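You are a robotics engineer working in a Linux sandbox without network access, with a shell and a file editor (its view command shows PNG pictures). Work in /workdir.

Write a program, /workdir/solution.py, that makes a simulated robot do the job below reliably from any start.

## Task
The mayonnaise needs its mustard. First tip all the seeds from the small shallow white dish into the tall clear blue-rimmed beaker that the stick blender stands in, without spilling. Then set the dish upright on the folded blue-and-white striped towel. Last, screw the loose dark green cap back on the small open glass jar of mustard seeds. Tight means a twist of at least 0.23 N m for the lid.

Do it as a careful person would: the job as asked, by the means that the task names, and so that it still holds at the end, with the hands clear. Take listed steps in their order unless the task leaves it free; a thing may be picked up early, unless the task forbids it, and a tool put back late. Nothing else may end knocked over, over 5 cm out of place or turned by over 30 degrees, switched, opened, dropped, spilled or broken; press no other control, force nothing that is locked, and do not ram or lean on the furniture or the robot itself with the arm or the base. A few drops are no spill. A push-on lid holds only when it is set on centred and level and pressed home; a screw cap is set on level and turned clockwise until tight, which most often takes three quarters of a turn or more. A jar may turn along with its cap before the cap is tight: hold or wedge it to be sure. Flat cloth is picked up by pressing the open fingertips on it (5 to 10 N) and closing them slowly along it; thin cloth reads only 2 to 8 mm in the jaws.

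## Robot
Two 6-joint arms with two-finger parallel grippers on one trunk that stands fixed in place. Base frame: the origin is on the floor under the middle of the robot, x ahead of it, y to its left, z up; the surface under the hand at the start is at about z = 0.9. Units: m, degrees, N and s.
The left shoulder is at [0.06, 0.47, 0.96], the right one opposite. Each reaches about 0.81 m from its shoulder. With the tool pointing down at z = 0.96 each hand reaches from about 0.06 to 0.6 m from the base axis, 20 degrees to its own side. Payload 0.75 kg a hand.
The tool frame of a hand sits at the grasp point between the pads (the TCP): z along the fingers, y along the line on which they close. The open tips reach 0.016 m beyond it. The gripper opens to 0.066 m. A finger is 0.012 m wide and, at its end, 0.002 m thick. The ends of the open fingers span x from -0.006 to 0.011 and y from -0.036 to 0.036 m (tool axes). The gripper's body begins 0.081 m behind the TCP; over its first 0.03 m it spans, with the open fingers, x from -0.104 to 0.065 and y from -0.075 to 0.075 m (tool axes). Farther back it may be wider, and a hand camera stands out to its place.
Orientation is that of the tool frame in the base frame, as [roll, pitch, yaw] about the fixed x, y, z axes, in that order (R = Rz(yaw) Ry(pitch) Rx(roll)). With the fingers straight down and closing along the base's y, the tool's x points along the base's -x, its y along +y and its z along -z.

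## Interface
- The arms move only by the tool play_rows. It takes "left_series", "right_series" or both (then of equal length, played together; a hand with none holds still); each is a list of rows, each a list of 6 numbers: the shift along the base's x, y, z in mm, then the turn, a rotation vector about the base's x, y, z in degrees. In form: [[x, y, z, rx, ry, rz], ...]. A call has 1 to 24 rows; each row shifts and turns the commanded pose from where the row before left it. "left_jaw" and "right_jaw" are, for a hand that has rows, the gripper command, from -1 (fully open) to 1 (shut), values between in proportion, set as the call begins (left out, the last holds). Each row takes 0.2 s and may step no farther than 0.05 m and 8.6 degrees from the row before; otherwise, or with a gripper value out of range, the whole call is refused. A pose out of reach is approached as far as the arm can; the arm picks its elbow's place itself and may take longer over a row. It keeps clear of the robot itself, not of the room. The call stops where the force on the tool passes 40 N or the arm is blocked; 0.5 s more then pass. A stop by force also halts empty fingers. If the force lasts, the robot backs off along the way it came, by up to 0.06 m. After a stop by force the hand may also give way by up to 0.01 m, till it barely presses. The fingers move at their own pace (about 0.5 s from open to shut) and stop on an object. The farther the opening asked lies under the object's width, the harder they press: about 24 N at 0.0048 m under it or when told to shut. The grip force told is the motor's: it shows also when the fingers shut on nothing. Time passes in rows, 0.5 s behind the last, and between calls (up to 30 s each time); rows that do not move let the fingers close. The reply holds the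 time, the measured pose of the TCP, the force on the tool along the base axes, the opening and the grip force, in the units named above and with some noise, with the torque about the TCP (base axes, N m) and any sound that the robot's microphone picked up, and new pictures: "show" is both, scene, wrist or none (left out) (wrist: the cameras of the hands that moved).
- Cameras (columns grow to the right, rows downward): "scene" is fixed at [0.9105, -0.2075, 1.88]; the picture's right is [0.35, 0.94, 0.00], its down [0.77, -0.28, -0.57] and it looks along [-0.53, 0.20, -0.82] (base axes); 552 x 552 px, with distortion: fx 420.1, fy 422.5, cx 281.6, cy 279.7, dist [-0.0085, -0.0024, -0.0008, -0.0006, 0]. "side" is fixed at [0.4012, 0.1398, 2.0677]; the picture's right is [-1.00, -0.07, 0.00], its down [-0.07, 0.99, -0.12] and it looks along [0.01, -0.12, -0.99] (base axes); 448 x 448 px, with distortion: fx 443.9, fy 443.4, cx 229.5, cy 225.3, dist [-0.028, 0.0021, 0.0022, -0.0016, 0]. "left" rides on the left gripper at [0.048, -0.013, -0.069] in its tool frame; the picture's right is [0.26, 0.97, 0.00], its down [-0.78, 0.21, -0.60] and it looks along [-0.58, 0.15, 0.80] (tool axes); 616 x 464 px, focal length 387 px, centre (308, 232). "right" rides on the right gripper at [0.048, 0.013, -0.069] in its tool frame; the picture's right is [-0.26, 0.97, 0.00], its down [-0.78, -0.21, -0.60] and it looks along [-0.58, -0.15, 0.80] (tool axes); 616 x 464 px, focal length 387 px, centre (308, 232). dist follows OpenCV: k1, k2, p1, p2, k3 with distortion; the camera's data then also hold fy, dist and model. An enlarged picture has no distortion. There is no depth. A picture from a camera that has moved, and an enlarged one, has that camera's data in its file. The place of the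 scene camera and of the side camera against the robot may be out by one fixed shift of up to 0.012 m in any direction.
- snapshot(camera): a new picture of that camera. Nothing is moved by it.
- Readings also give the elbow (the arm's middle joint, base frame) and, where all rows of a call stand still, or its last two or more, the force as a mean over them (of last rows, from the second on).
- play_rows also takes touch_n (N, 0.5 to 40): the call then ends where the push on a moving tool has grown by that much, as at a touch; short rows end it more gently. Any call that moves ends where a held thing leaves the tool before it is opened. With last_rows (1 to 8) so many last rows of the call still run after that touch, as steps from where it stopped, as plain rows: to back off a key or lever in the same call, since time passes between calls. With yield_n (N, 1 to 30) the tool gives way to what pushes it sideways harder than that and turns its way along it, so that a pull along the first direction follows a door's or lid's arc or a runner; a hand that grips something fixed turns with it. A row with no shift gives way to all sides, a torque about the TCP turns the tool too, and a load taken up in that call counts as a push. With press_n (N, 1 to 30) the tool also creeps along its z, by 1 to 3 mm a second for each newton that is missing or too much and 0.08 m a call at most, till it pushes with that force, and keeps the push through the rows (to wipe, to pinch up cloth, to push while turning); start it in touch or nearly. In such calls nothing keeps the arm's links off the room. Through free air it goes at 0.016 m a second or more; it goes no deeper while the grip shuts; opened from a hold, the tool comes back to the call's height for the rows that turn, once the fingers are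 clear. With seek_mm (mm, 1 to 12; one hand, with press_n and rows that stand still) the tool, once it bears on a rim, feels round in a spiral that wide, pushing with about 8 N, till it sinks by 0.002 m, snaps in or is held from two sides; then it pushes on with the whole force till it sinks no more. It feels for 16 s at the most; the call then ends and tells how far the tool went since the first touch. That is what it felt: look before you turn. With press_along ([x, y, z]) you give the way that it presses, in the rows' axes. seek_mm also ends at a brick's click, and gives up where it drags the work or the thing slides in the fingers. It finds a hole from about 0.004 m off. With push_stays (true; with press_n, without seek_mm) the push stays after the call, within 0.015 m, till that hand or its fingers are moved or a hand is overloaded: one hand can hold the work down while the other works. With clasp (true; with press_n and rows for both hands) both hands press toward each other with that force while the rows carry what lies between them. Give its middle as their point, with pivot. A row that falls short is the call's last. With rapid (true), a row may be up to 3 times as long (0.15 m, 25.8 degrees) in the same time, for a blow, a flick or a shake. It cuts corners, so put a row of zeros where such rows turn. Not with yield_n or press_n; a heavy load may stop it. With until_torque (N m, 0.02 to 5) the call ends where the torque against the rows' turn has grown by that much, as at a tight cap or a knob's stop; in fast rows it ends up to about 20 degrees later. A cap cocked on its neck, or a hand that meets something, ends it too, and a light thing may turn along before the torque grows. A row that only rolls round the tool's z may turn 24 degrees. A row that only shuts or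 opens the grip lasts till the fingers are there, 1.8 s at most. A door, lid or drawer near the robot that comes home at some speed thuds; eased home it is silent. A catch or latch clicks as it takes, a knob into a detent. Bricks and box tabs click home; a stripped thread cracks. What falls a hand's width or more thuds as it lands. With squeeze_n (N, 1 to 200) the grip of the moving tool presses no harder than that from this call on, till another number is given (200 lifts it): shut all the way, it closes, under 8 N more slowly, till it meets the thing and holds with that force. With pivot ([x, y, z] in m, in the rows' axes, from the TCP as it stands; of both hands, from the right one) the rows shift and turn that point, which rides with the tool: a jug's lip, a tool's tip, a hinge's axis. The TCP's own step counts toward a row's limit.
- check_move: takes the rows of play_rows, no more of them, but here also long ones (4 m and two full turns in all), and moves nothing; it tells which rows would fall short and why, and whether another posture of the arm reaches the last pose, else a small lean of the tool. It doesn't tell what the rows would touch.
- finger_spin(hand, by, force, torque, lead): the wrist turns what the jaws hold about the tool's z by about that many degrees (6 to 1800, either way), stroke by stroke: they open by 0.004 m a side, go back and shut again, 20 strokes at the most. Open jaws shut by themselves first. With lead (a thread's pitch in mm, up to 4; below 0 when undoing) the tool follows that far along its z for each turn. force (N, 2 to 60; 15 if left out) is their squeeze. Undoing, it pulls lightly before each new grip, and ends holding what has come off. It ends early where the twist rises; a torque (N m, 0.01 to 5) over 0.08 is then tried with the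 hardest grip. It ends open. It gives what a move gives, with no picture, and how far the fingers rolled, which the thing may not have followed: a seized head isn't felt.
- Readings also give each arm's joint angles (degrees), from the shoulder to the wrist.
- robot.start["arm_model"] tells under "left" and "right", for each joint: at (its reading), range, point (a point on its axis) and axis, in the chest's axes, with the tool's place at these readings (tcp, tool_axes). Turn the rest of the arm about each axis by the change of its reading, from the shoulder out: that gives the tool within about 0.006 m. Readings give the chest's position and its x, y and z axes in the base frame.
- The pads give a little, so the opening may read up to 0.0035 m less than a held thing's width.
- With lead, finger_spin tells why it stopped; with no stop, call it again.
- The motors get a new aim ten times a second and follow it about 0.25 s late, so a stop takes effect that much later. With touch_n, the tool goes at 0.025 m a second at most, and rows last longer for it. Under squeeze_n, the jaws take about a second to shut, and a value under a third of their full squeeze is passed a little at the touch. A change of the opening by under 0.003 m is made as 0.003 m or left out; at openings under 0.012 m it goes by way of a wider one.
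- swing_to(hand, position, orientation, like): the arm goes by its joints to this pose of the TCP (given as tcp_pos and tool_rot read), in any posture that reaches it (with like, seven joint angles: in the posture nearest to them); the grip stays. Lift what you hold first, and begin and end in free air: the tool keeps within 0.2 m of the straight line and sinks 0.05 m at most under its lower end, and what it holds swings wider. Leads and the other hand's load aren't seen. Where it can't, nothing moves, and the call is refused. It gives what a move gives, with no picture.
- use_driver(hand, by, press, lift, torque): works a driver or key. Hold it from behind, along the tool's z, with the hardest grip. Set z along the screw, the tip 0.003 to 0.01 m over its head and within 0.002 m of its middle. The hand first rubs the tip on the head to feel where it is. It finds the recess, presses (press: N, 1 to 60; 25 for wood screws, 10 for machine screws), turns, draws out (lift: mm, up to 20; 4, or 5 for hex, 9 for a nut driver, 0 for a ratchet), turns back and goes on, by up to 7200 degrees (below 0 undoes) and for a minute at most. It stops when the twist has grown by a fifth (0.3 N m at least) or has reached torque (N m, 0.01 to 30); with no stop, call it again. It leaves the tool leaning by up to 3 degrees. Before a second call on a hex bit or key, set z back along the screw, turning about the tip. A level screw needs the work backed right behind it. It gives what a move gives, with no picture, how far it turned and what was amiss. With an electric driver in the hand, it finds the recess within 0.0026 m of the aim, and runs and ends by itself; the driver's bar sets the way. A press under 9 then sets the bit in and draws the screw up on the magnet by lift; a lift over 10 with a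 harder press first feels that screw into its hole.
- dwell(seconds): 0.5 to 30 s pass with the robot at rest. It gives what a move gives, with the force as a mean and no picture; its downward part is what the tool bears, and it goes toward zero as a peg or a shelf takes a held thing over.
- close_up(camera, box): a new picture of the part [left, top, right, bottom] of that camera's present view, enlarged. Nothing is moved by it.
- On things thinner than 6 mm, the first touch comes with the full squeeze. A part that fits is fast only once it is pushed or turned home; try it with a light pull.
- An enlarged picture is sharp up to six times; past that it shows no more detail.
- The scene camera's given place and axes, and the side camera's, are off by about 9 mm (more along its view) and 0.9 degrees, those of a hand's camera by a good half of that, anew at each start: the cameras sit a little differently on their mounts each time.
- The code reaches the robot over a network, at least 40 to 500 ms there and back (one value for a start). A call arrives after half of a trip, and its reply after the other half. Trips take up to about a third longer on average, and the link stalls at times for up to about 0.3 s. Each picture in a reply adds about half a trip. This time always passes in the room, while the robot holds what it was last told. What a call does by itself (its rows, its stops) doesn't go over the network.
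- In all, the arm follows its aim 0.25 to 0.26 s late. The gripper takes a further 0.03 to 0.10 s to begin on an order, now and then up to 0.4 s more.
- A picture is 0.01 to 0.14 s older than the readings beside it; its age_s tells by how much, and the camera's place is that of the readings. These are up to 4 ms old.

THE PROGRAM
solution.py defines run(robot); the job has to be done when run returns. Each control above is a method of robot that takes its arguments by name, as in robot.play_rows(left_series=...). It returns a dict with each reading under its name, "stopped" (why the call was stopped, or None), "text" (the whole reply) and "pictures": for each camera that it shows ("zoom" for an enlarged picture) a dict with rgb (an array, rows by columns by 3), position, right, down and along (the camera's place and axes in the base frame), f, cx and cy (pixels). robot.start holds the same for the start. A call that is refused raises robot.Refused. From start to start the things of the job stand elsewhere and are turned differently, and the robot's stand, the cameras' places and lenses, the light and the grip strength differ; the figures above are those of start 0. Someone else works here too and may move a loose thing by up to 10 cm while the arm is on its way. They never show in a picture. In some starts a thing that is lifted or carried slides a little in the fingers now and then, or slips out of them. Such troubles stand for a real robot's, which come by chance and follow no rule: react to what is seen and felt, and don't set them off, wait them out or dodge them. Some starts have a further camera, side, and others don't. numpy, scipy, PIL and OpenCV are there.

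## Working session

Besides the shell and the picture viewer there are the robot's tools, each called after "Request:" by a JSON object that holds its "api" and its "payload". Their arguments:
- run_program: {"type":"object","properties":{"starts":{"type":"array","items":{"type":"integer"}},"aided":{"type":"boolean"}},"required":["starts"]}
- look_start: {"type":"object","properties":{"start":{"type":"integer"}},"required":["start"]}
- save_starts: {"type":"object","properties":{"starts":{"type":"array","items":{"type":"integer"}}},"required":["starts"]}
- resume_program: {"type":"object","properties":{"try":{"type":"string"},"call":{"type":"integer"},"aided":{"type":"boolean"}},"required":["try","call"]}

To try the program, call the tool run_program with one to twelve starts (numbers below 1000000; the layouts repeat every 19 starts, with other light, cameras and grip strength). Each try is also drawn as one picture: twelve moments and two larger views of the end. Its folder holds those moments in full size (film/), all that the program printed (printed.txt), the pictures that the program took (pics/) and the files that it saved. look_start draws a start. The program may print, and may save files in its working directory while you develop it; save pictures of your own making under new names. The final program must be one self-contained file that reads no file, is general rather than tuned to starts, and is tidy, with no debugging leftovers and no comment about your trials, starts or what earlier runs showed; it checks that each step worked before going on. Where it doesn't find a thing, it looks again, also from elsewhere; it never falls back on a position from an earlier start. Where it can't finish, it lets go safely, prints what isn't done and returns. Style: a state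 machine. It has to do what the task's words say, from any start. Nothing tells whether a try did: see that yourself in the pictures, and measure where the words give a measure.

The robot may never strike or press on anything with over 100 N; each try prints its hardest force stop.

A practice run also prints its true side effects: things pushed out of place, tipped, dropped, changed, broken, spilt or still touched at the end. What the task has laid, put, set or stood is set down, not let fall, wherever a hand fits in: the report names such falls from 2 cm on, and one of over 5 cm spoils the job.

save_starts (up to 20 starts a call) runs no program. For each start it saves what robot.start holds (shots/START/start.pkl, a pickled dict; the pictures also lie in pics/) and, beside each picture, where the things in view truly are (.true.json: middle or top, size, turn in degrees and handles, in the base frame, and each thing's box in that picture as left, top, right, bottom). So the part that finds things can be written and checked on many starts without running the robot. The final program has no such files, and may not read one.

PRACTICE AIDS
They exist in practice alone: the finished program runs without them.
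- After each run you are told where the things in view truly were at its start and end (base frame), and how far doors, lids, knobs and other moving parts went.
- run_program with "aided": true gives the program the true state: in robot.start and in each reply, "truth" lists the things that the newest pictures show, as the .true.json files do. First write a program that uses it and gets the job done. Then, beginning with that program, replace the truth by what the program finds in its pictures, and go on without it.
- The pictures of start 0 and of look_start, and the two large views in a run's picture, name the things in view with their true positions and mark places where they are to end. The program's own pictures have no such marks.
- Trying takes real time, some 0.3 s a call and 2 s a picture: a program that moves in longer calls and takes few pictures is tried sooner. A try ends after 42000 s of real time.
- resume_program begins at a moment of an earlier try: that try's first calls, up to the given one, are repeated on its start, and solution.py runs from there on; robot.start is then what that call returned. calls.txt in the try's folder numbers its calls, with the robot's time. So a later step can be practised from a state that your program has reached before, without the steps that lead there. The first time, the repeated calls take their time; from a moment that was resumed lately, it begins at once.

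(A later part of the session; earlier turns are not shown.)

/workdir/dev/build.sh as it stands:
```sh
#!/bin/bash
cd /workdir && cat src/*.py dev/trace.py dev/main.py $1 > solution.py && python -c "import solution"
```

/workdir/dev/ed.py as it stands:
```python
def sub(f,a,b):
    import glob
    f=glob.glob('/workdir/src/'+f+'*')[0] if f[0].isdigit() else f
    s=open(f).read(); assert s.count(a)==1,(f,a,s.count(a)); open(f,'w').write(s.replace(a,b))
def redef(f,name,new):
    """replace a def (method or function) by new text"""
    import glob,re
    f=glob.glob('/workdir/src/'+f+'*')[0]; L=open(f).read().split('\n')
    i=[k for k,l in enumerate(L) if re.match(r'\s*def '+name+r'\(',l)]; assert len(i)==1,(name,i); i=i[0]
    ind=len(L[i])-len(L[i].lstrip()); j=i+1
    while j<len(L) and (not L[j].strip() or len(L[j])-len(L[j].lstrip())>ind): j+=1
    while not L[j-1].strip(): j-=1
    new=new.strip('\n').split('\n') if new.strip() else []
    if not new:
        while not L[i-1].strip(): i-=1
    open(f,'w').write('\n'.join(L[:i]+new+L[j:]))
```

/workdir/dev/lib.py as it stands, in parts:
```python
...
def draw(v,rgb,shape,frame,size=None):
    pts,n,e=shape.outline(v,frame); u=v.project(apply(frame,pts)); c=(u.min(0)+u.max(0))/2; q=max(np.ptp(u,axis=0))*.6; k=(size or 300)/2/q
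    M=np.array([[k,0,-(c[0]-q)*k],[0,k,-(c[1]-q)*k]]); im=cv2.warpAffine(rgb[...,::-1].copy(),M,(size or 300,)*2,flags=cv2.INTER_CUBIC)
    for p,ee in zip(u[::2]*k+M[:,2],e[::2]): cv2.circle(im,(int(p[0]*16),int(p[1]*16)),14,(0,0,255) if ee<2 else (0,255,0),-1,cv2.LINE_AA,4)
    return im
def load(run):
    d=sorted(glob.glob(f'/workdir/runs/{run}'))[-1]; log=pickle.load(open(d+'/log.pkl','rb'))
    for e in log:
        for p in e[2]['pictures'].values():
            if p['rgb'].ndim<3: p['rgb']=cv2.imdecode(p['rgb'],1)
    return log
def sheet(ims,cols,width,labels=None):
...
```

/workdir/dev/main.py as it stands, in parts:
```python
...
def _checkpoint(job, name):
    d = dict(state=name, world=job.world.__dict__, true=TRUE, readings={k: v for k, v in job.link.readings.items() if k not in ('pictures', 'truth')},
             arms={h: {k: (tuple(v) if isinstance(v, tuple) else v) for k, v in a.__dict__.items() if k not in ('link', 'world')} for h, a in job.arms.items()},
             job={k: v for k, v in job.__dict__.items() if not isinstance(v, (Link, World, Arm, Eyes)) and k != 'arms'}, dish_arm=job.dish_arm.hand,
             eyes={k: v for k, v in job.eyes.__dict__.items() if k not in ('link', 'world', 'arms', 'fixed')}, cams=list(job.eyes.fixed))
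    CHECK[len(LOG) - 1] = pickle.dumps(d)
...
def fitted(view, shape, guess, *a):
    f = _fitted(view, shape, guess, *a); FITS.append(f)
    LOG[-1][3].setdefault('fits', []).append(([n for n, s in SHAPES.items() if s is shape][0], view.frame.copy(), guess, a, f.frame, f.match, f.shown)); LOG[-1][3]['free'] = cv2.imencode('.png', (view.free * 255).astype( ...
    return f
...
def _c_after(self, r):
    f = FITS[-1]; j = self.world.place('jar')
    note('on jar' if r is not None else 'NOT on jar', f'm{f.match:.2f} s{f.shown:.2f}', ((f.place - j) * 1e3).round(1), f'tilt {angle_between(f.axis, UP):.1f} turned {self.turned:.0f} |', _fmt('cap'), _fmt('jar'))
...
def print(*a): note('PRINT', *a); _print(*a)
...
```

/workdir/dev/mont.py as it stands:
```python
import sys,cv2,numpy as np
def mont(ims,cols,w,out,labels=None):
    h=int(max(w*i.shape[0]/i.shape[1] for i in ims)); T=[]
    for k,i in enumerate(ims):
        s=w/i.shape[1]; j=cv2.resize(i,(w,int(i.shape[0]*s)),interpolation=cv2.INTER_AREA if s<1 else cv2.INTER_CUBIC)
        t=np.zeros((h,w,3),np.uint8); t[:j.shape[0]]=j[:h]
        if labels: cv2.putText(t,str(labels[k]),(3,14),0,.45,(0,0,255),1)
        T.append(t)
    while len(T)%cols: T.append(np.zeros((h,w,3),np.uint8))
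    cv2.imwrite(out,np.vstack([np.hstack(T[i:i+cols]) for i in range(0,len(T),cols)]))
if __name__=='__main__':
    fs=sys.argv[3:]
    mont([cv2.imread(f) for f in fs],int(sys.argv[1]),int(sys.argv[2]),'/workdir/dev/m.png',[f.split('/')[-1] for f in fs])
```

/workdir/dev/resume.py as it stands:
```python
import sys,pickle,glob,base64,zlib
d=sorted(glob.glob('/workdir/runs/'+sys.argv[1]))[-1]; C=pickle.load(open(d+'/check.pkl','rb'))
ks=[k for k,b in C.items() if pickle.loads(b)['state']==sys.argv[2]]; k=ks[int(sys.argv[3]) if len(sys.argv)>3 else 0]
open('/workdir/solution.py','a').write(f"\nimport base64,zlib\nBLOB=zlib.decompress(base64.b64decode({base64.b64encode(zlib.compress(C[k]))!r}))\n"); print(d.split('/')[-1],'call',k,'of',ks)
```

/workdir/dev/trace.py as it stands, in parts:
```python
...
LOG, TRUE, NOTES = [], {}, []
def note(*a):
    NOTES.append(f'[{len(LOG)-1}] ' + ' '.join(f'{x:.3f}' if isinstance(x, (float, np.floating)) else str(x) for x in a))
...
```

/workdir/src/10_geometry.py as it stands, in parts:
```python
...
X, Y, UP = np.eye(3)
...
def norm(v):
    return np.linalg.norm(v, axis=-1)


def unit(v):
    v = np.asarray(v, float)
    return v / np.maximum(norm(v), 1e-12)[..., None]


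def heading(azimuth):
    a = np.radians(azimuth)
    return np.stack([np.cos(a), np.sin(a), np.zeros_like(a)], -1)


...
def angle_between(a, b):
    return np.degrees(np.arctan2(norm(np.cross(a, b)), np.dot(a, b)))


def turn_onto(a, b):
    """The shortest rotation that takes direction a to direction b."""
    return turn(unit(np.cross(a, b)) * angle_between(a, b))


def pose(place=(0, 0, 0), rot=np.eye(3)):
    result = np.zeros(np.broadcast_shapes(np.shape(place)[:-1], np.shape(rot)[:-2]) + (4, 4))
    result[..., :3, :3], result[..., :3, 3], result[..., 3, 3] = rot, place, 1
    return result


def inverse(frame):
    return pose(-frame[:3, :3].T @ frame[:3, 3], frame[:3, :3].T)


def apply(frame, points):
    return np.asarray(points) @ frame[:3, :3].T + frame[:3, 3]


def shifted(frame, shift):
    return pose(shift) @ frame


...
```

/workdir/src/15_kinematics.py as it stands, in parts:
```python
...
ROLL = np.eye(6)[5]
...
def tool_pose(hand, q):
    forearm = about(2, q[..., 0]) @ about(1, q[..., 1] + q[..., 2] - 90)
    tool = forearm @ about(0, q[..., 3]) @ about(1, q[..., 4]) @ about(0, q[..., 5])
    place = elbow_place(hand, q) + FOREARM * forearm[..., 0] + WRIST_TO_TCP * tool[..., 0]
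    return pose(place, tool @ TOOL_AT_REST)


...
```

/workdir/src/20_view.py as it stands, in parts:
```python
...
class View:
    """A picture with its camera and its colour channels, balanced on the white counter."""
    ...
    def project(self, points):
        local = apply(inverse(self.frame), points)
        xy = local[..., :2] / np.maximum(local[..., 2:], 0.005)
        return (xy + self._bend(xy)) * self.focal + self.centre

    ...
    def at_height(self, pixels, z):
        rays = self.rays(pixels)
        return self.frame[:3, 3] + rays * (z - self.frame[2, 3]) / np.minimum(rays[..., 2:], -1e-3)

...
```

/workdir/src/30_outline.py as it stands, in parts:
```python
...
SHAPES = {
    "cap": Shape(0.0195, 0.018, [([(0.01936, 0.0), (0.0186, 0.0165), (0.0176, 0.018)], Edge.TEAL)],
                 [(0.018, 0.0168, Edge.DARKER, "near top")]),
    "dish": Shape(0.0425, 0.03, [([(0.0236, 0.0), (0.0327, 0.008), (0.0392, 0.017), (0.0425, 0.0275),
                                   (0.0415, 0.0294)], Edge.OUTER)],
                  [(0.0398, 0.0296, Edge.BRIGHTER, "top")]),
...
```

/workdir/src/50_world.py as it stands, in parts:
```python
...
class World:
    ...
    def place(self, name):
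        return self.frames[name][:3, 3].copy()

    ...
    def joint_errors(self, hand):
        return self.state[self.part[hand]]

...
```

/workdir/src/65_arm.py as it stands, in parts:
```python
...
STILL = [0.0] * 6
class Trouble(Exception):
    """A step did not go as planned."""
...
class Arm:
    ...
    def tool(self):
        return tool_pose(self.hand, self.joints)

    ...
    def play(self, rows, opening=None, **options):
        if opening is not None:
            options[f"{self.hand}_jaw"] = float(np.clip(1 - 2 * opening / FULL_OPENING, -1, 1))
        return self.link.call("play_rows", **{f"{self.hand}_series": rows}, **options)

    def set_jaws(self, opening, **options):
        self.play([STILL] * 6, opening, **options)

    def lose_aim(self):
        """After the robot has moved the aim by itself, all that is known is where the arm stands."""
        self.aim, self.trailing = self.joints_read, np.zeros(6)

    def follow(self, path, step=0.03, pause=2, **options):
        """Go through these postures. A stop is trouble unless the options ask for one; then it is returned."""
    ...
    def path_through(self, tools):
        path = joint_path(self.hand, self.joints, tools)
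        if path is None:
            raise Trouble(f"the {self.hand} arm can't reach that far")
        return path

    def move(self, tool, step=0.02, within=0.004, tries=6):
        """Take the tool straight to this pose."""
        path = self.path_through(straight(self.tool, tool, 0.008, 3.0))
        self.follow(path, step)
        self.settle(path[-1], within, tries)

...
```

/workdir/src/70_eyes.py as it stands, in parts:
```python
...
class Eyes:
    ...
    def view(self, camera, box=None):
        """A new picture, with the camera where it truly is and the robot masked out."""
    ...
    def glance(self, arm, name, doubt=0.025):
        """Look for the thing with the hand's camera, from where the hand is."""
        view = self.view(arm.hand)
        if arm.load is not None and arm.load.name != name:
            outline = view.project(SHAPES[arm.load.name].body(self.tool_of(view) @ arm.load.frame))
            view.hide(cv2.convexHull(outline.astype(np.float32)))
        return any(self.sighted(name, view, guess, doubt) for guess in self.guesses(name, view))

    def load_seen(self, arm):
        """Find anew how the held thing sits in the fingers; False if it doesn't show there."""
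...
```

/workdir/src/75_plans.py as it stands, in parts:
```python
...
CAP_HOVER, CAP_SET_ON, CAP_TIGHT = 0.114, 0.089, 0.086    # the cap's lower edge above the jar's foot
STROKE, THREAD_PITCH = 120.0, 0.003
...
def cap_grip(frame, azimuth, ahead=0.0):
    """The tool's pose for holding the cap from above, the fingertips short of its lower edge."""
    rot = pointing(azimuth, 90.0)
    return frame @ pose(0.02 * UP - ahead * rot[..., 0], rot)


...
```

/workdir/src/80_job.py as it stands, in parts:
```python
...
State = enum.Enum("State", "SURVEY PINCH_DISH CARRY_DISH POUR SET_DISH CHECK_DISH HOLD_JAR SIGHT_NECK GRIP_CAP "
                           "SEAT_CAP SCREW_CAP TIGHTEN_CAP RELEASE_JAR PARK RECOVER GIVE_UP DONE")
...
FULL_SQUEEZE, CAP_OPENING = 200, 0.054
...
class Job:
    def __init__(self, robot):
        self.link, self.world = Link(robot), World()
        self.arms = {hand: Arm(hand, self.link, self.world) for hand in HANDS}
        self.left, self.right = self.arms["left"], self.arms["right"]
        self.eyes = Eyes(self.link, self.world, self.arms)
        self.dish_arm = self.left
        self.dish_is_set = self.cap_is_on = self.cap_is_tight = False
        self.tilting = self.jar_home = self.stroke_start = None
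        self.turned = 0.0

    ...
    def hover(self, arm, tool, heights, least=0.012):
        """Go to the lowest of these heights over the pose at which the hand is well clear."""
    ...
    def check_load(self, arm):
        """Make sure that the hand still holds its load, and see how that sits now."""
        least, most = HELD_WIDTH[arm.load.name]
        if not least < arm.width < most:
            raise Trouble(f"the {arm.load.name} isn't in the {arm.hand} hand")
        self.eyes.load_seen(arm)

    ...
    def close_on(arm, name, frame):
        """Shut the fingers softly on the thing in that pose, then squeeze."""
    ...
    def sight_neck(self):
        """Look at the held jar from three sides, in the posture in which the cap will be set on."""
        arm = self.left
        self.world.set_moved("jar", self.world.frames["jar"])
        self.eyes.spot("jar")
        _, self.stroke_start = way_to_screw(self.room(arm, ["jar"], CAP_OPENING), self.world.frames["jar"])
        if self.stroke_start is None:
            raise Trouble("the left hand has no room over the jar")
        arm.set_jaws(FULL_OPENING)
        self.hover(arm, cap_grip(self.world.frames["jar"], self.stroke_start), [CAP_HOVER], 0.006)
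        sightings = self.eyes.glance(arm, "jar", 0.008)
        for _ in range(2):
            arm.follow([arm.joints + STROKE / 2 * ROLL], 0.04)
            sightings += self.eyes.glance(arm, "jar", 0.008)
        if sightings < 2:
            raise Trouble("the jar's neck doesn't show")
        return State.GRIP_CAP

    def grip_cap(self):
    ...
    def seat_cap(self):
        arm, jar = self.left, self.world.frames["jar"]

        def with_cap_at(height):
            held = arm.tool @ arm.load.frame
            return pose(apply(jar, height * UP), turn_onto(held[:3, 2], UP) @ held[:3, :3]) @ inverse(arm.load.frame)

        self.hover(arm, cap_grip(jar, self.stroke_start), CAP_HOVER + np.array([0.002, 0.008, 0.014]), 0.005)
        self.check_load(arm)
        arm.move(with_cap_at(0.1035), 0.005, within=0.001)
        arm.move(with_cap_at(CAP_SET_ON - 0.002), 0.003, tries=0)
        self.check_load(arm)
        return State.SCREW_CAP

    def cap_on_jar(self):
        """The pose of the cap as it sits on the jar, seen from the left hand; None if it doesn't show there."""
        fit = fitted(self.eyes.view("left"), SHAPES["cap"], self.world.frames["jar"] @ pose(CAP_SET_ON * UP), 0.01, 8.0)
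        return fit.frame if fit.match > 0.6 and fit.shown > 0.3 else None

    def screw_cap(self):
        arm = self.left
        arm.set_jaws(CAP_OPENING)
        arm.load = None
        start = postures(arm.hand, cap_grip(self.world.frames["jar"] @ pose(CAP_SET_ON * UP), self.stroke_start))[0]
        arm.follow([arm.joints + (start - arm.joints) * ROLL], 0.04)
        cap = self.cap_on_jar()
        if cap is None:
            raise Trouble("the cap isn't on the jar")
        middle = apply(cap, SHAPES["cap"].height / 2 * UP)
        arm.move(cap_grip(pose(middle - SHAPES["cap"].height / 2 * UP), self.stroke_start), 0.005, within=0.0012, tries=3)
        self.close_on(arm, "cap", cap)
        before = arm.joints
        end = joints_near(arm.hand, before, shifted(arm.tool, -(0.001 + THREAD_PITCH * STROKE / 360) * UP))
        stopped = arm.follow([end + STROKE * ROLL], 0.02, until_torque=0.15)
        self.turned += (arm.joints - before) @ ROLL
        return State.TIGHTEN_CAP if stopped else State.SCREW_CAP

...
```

View /workdir/dev/m.png

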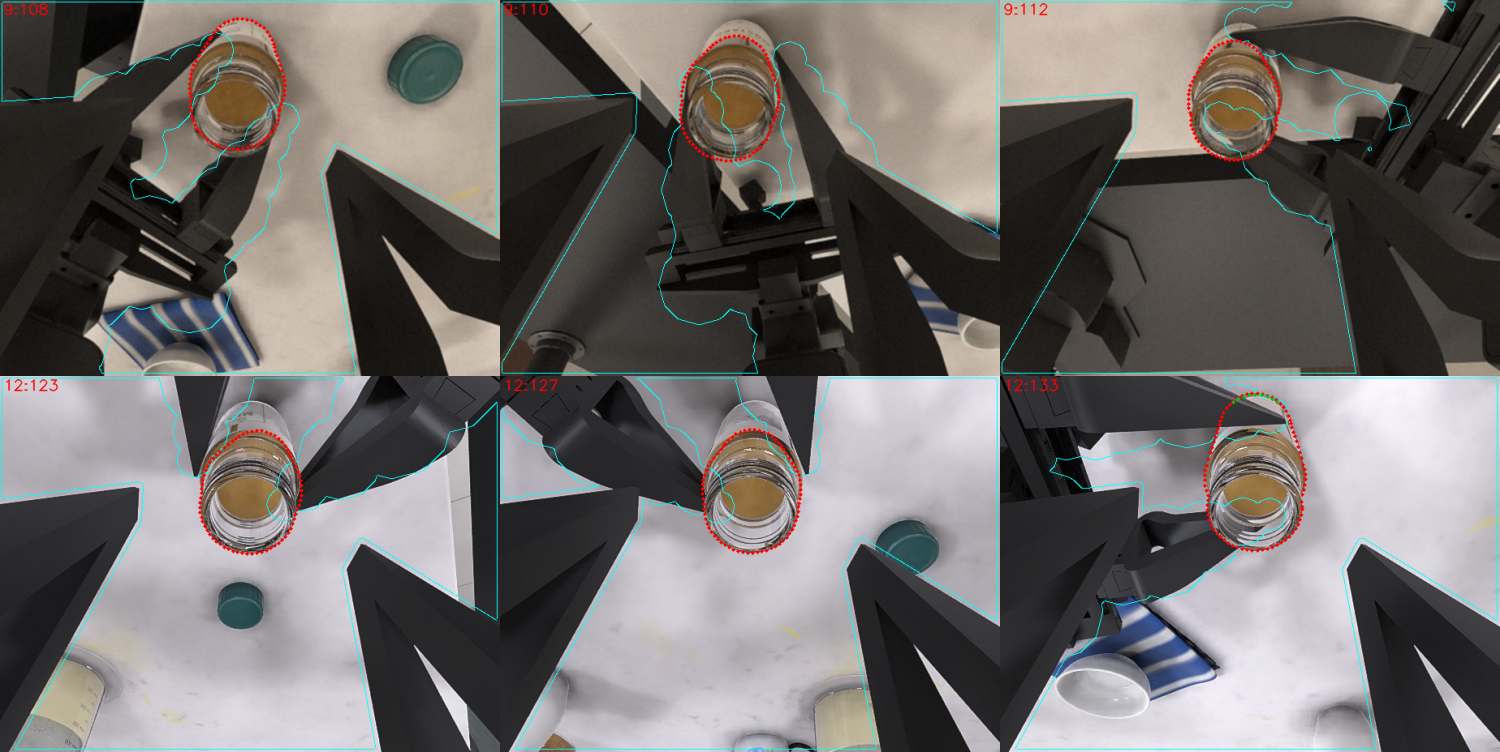

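```bash
cd /workdir && cat >> dev/lib.py <<'E'
def logged_view(log,i,k=0):
    e=log[i]; c,p=list(e[2]['pictures'].items())[0]; v=View(p,e[1].get('camera')); v.frame=e[3]['fits'][k][1]; v.free=cv2.imdecode(e[3]['free'],0).astype(np.float32)/255; v.rgb=p['rgb']; return v,e[3]['fits'][k][2]
E
cat > dev/t46.py <<'E'
exec(open('/workdir/dev/lib.py').read())
ims=[]
for run,idx,ci in (('012_start9',[108,110,112],136),('012_start12',[123,127,133],158)):
    log=load(run); cap=log[ci][3]['fits'][0][4][:3,3]
    for i in idx:
        v,g=logged_view(log,i)
        for lean in (.2,):
            f=fitted(v,SHAPES['jar'],g,.008,lean); n=apply(f.frame,.09*UP); s=unit((n-v.frame[:3,3])*[1,1,0]); d=v.at_height(v.project(n),cap[2])-cap
            print(run,i,lean,f'm{f.match:.2f} tilt {angle_between(f.axis,UP):.1f}',((n-cap)*1e3).round(1),f'along {d@s*1e3:.1f} across {d@np.cross(UP,s)*1e3:.1f}')
        ims.append(draw(v,v.rgb,SHAPES['jar'],f.frame,250)[...,::-1])
sheet(ims,6,250)
E
python dev/t46.py 2>&1 | tail -20
```

```text
012_start9 108 0.2 m0.64 tilt 0.1 [ 0.1  0.6 -6.4] along -3.0 across 0.3
012_start9 110 0.2 m0.60 tilt 0.1 [-0.2 -0.5 -0.3] along 0.3 across 0.2
012_start9 112 0.2 m0.81 tilt 0.0 [-0.1 -0.6  1.1] along 0.5 across 0.6
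012_start12 123 0.2 m0.76 tilt 0.2 [-1.   1.3  1.1] along 1.3 across 1.5
012_start12 127 0.2 m0.96 tilt 0.2 [-0.3  2.   0.4] along -0.1 across 2.1
012_start12 133 0.2 m0.86 tilt 0.2 [-0.4  2.1  0.6] along -1.7 across 0.9
```

View /workdir/dev/m.png

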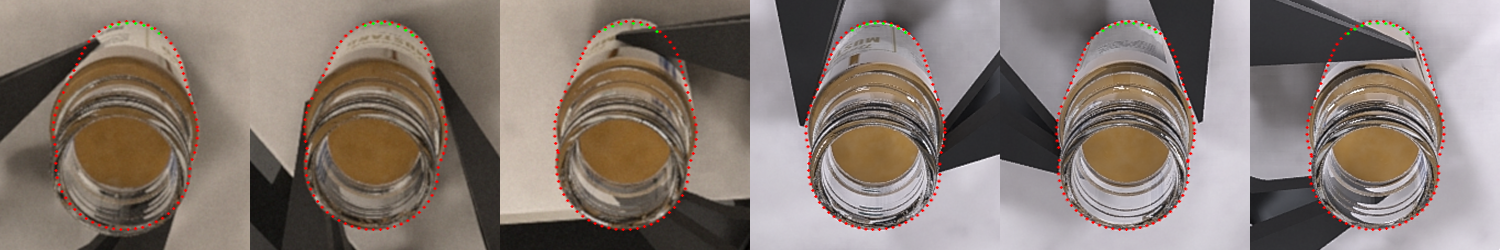

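```bash
cd /workdir && python - <<'E'
exec(open('dev/ed.py').read())
sub('80','''        sightings = self.eyes.glance(arm, "jar", 0.008)
        for _ in range(2):
            arm.follow([arm.joints + STROKE / 2 * ROLL], 0.04)
            sightings += self.eyes.glance(arm, "jar", 0.008)
        if sightings < 2:
            raise Trouble("the jar's neck doesn't show")
        return State.GRIP_CAP
''','''        fits = []
        for roll in (0, STROKE / 2, STROKE / 2):
            arm.follow([arm.joints + roll * ROLL], 0.04)
            fits.append(fitted(self.eyes.view(arm.hand), SHAPES["jar"], self.world.frames["jar"], 0.008, 0.2))
        places = np.array([fit.place for fit in fits if fit.match > 0.5 and fit.shown > 0.3])
        if len(places) < 2 or np.sort(norm((places - np.median(places, axis=0))[:, :2]))[1] > 0.0015:
            raise Trouble("the jar's neck doesn't show clearly")
        self.neck_sighting = arm.joints_read, apply(inverse(arm.tool), np.median(places, axis=0))
        return State.GRIP_CAP

    def sighted_jar(self):
        """The held jar's pose by the left arm's own measure, so that the errors of its joints cancel."""
        joints_read, in_tool = self.neck_sighting
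        return pose(apply(tool_pose("left", joints_read + self.world.joint_errors("left")), in_tool))
''')
sub('80','self.stroke_start = None\n','self.stroke_start = self.neck_sighting = None\n')
sub('80','arm, jar = self.left, self.world.frames["jar"]','arm, jar = self.left, self.sighted_jar()')
sub('80','SHAPES["cap"], self.world.frames["jar"] @','SHAPES["cap"], self.sighted_jar() @')
sub('80','cap_grip(self.world.frames["jar"] @ pose(CAP_SET_ON','cap_grip(self.sighted_jar() @ pose(CAP_SET_ON')
sub('dev/main.py',"j = self.world.place('jar')","j = self.sighted_jar()[:3, 3]")
E
cat > dev/e9.py <<'E'
def _seat(self):
    note('===== EXP'); _checkpoint(self,'SEAT_CAP'); arm=self.left; jar=self.sighted_jar()
    def at(h,off):
        held=arm.tool@arm.load.frame
        return pose(apply(jar,h*UP)+off,turn_onto(held[:3,2],UP)@held[:3,:3])@inverse(arm.load.frame)
    def st(t):
        self.eyes.load_seen(arm); NOTES.pop(); h=arm.tool@arm.load.frame; d=apply(h,.009*UP)-jar[:3,3]
        note(t,(d@arm.tool[:3,:2]*1e3).round(1),'h',round(d[2]*1e3-9,1),'lean',np.degrees(h[:3,2]@arm.tool[:3,:2]).round(),'z in hand',(arm.load.frame[2,3]*1e3).round(1),'true',((np.array(TRUE['cap']['centre'])-TRUE['jar']['centre'])*1e3).round(),'jar',TRUE['jar']['centre'][:2])
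    self.hover(arm,cap_grip(jar,self.stroke_start),CAP_HOVER+np.array([.002,.008]),.005); self.check_load(arm)
    for ox,oy,wig in OFFS:
        off=arm.tool[:3,:2]@[ox,oy]/1e3
        arm.move(at(.1035,off),.005,within=.001,tries=4); st(f'--- {ox},{oy} above')
        arm.move(at(.087,off),.003,tries=0); st('down')
        if wig==1: arm.play([STILL]*2,press_n=6,seek_mm=4); arm.lose_aim(); st('seek')
        if wig==2:
            T=arm.tool; arm.follow(arm.path_through([shifted(T,r*heading(a)) for a,r in zip(np.arange(0,721,20),np.interp(np.arange(0,721,20),[0,240,620,720],[0,.0035,.0035,0]))]),.002); st('wiggle')
        arm.set_jaws(CAP_OPENING); arm.load=None; cap=self.cap_on_jar()
        if cap is None: break
        arm.move(cap_grip(pose(apply(cap,.009*UP)-.009*UP),self.stroke_start),.005,within=.0015,tries=2); self.close_on(arm,'cap',cap)
        arm.move(shifted(arm.tool,.02*UP),.005,tries=0); self.eyes.load_seen(arm); NOTES.pop()
    return State.DONE
Job.seat_cap=_seat
OFFS=[(0,0,0),(0,2,0),(2,0,0),(0,-3,2),(-3,0,2),(0,3,1),(3,0,1),(0,-3.5,0),(-3.5,0,0)]
E
dev/build.sh dev/e9.py; python dev/resume.py 012_start9 SIGHT_NECK
```

```text
012_start9 call 102 of [102]
```

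Request:
{"api": "resume_program", "payload": {"try": "012_start9", "call": 102, "aided": true}}

```text
start 9: the program ran to its end; ended at 527 s after 174 calls; force stops 0; side effects: mustard seed jar is still touched; picture: runs/013_start9/film.png
truly, at the start (base frame, m): dish of mustard seeds middle [0.458, 0.095, 0.915], turned 97.0 degrees; blending beaker middle [0.643, 0.278, 0.977], turned -90.0 degrees; folded tea towel middle [0.387, -0.124, 0.908], turned 40.0 degrees; mustard seed jar middle [0.313, 0.206, 0.95], turned 139.0 degrees; lid middle [0.42, 0.25, 0.909], turned -90.0 degrees; top drawer middle [0.479, 0.365, 0.78], slid to 0.0 (shut 0.0, open 0.475); blender turbo key middle [0.695, 0.296, 1.203], slid to -0.0 (shut 0.0, open 0.002); blender shaft middle [0.67, 0.287, 1.0], turned -70.0 degrees; pestle middle [0.63, -0.62, 0.919], turned -10.0 degrees; blender on key middle [0.701, 0.298, 1.227], slid to -0.0 (shut 0.0, open 0.002); stick blender middle [0.719, 0.304, 1.171], turned -70.0 degrees
truly, at the end (base frame, m): dish of mustard seeds middle [0.389, -0.127, 0.932], turned 123.0 degrees; blending beaker middle [0.643, 0.278, 0.977], turned -90.0 degrees; folded tea towel middle [0.387, -0.124, 0.908], turned 40.0 degrees; mustard seed jar middle [0.313, 0.208, 0.974], turned 144.0 degrees; top drawer middle [0.479, 0.365, 0.78], slid to 0.0 (shut 0.0, open 0.475); blender shaft middle [0.67, 0.287, 1.0], turned -70.0 degrees; second drawer middle [0.479, 0.365, 0.636], slid to 0.0 (shut 0.0, open 0.475); blender turbo key middle [0.695, 0.296, 1.203], slid to -0.0 (shut 0.0, open 0.002); stick blender middle [0.719, 0.304, 1.171], turned -70.0 degrees; milk jug middle [0.652, -0.093, 0.95], turned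 -70.0 degrees; blender on key middle [0.701, 0.298, 1.227], slid to -0.0 (shut 0.0, open 0.002)
truly, parts that move: top drawer slides from 0 (shut) to 475 (open) mm: 0 at the start, 0 to 0 on the way, 0 at the end; blender turbo key slides from 0 (shut) to 2 (open) mm: -0 at the start, -0 to -0 on the way, -0 at the end; blender on key slides from 0 (shut) to 2 (open) mm: -0 at the start, -0 to -0 on the way, -0 at the end; speed dial turns from 0 (shut) to 160 (open) degrees: 0 at the start, 0 to 0 on the way, 0 at the end; socket switch turns from -9 (shut) to 9 (open) degrees: 9 at the start, 9 to 9 on the way, 9 at the end; second drawer slides from 0 (shut) to 475 (open) mm: 0 at the start, 0 to 0 on the way, 0 at the end; double base unit drawer slides from 0 (shut) to 475 (open) mm: 0 at the start, 0 to 0 on the way, 0 at the end; third drawer slides from 0 (shut) to 475 (open) mm: 0 at the start, 0 to 0 on the way, 0 at the end
```

```bash
cd /workdir; cat runs/013_start9/notes.txt | tail -80; cat dev/e9.py; wc -l src/*.py
```

```text
[0] RESUMED; extra calls 3
[0] ===== SIGHT_NECK t 190.900
[2] see jar scene m0.91 s0.38 c0.99 [-0.4  0.4] chi 6
[11] ===== GRIP_CAP t 209.900
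[13] see cap left m0.97 s1.00 c1.00 [-0.1 -0.5] chi 1
[15] see cap left m0.97 s1.00 c1.00 [-0.2 -0.4] chi 1
[19] see cap left m0.98 s1.00 c1.00 [-0.2 -0.3] chi 1
[24] held cap m0.97 s0.76 w37.9 F29 [ 1.8  0.1 16.3] [0.418 0.251 0.938] tilt 1 | [0.419, 0.251, 0.939] yaw -90 tilt 1
[24] ===== EXP
[27] held cap m1.00 s0.39 w37.9 F29 [ 1.6  0.1 16.4] [0.31  0.207 1.028] tilt 1 | [0.312, 0.206, 1.027] yaw -10 tilt 2
[29] --- 0,0 above [-1.5 -1. ] h 103.900 lean [-0. -1.] z in hand 16.500 true [ 1. -3. 63.] jar [0.312, 0.207]
[31] down [-5.9  3.8] h 99.800 lean [-4.  0.] z in hand 15.700 true [ 2. -4. 59.] jar [0.313, 0.207]
[33] on jar m0.72 s0.61 [ 2.3 -2.7 86.1] tilt 11.1 turned 0 | [0.319, 0.2, 1.002] yaw 0 tilt 41 [0.313, 0.207, 0.95] yaw 136 tilt 0
[41] --- 0,2 above [19.6 11.7] h 103.500 lean [10.  5.] z in hand 20.400 true [ 5. -8. 71.] jar [0.311, 0.208]
[43] down [14.6 12.9] h 97.400 lean [10.  5.] z in hand 20.400 true [ 5. -8. 65.] jar [0.311, 0.207]
[45] on jar m0.71 s0.47 [-4.3  5.5 79.5] tilt 8.2 turned 0 | [0.569, -0.109, 0.92] yaw 104 tilt 90 [0.31, 0.208, 0.95] yaw 137 tilt 1
[57] --- 2,0 above [-4.4 -8.9] h 102.000 lean [-6. -5.] z in hand 25.100 true [ 256. -316.  -56.] jar [0.313, 0.207]
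[59] down [-8.6 -8.6] h 92.400 lean [-4. -5.] z in hand 24.800 true [ 256. -315.  -46.] jar [0.313, 0.206]
[61] on jar m0.86 s0.52 [ 2.  -4.5 75.4] tilt 2.8 turned 0 | [0.569, -0.109, 0.92] yaw 104 tilt 90 [0.312, 0.206, 0.953] yaw 140 tilt 3
[71] --- 0,-3 above [0.3 0.8] h 104.200 lean [-1.  2.] z in hand 22.400 true [ 259. -318.  -57.] jar [0.31, 0.209]
[73] down [-4.1  2.2] h 97.200 lean [-2.  2.] z in hand 22.000 true [ 259. -317.  -49.] jar [0.31, 0.208]
[75] wiggle [-3.7  0.7] h 96.600 lean [-3.  2.] z in hand 21.800 true [ 260. -318.  -49.] jar [0.309, 0.209]
[77] on jar m0.85 s0.59 [-1.  -2.  75.3] tilt 1.5 turned 0 | [0.569, -0.109, 0.92] yaw 104 tilt 90 [0.31, 0.207, 0.954] yaw 141 tilt 2
[89] --- -3,0 above [ 0.8 -2.8] h 103.200 lean [ 0. -1.] z in hand 21.600 true [ 257. -316.  -55.] jar [0.312, 0.207]
[91] down [-3.5 -1.4] h 91.600 lean [-1. -1.] z in hand 21.500 true [ 257. -315.  -43.] jar [0.312, 0.206]
[93] wiggle [-4.2 -3. ] h 90.600 lean [-2. -1.] z in hand 21.600 true [ 258. -315.  -42.] jar [0.311, 0.206]
[95] on jar m0.82 s0.54 [ 0.2 -3.5 76.4] tilt 2.6 turned 0 | [0.569, -0.109, 0.92] yaw 104 tilt 90 [0.311, 0.206, 0.954] yaw 143 tilt 3
[108] --- 0,3 above [-2.4  3. ] h 104.700 lean [-1. -0.] z in hand 21.800 true [ 254. -316.  -57.] jar [0.315, 0.207]
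[110] down [-3.5  1.8] h 92.200 lean [-2. -1.] z in hand 21.900 true [ 254. -315.  -45.] jar [0.315, 0.206]
[111] STOPPED play_rows stopped in row 2 (left hand): it sank and bears again, or is held from two sides; the commanded pose is now the measured one
[112] seek [-3.7  1.3] h 85.400 lean [ 0. -0.] z in hand 21.900 true [ 255. -315.  -38.] jar [0.314, 0.206]
[114] on jar m0.83 s0.61 [ 4.6 -9.4 80.1] tilt 7.7 turned 0 | [0.569, -0.109, 0.92] yaw 104 tilt 90 [0.314, 0.206, 0.957] yaw 143 tilt 0
[126] --- 3,0 above [15.   5.5] h 105.400 lean [7. 3.] z in hand 19.500 true [ 257. -318.  -55.] jar [0.312, 0.209]
[128] down [13.5  5.6] h 94.100 lean [8. 3.] z in hand 19.900 true [ 257. -318.  -44.] jar [0.312, 0.209]
[130] seek [12.1  0.9] h 82.100 lean [7. 3.] z in hand 18.800 true [ 263. -318.  -31.] jar [0.306, 0.209]
[132] on jar m0.82 s0.68 [ 3.3 -1.8 72.7] tilt 8.3 turned 0 | [0.569, -0.109, 0.92] yaw 104 tilt 90 [0.313, 0.207, 0.951] yaw 142 tilt 4
[144] --- 0,-3.5 above [20.1 -4.5] h 98.000 lean [ 9. -2.] z in hand 26.400 true [ 260. -319.  -55.] jar [0.309, 0.21]
[146] down [17. -4.] h 93.700 lean [ 9. -2.] z in hand 25.800 true [ 260. -318.  -50.] jar [0.309, 0.209]
[148] on jar m0.98 s0.56 [ 2.9 -2.  90.6] tilt 8.5 turned 0 | [0.569, -0.109, 0.92] yaw 104 tilt 90 [0.313, 0.207, 0.967] yaw 144 tilt 0
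[161] --- -3.5,0 above [13.7 -0.9] h 101.700 lean [ 4. -2.] z in hand 22.300 true [ 255. -316.  -55.] jar [0.314, 0.207]
[163] down [ 3.7 -3.3] h 93.900 lean [ 7. -2.] z in hand 22.400 true [ 257. -316.  -47.] jar [0.312, 0.207]
[165] on jar m0.73 s0.55 [ 0.5 -2.8 88. ] tilt 8.7 turned 0 | [0.569, -0.109, 0.92] yaw 104 tilt 90 [0.313, 0.207, 0.966] yaw 145 tilt 4
[171] END 
   dish [0.389, -0.127, 0.932] yaw 123 tilt 0 
   jar [0.313, 0.208, 0.974] yaw 144 tilt 3 
   cap [0.569, -0.109, 0.92] yaw 104 tilt 90 
   beaker [0.643, 0.278, 0.977] yaw -90 tilt 0 
   towel [0.387, -0.124, 0.908] yaw 40 tilt 0
def _seat(self):
    note('===== EXP'); _checkpoint(self,'SEAT_CAP'); arm=self.left; jar=self.sighted_jar()
    def at(h,off):
        held=arm.tool@arm.load.frame
        return pose(apply(jar,h*UP)+off,turn_onto(held[:3,2],UP)@held[:3,:3])@inverse(arm.load.frame)
    def st(t):
        self.eyes.load_seen(arm); NOTES.pop(); h=arm.tool@arm.load.frame; d=apply(h,.009*UP)-jar[:3,3]
        note(t,(d@arm.tool[:3,:2]*1e3).round(1),'h',round(d[2]*1e3-9,1),'lean',np.degrees(h[:3,2]@arm.tool[:3,:2]).round(),'z in hand',(arm.load.frame[2,3]*1e3).round(1),'true',((np.array(TRUE['cap']['centre'])-TRUE['jar']['centre'])*1e3).round(),'jar',TRUE['jar']['centre'][:2])
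    self.hover(arm,cap_grip(jar,self.stroke_start),CAP_HOVER+np.array([.002,.008]),.005); self.check_load(arm)
    for ox,oy,wig in OFFS:
        off=arm.tool[:3,:2]@[ox,oy]/1e3
        arm.move(at(.1035,off),.005,within=.001,tries=4); st(f'--- {ox},{oy} above')
        arm.move(at(.087,off),.003,tries=0); st('down')
        if wig==1: arm.play([STILL]*2,press_n=6,seek_mm=4); arm.lose_aim(); st('seek')
        if wig==2:
            T=arm.tool; arm.follow(arm.path_through([shifted(T,r*heading(a)) for a,r in zip(np.arange(0,721,20),np.interp(np.arange(0,721,20),[0,240,620,720],[0,.0035,.0035,0]))]),.002); st('wiggle')
        arm.set_jaws(CAP_OPENING); arm.load=None; cap=self.cap_on_jar()
        if cap is None: break
        arm.move(cap_grip(pose(apply(cap,.009*UP)-.009*UP),self.stroke_start),.005,within=.0015,tries=2); self.close_on(arm,'cap',cap)
        arm.move(shifted(arm.tool,.02*UP),.005,tries=0); self.eyes.load_seen(arm); NOTES.pop()
    return State.DONE
Job.seat_cap=_seat
OFFS=[(0,0,0),(0,2,0),(2,0,0),(0,-3,2),(-3,0,2),(0,3,1),(3,0,1),(0,-3.5,0),(-3.5,0,0)]
   99 src/10_geometry.py
   96 src/15_kinematics.py
   98 src/20_view.py
  226 src/30_outline.py
   57 src/35_handcam.py
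  120 src/40_finders.py
  136 src/50_world.py
   96 src/60_room.py
  146 src/65_arm.py
  126 src/70_eyes.py
  155 src/75_plans.py
  400 src/80_job.py
 1755 total
```

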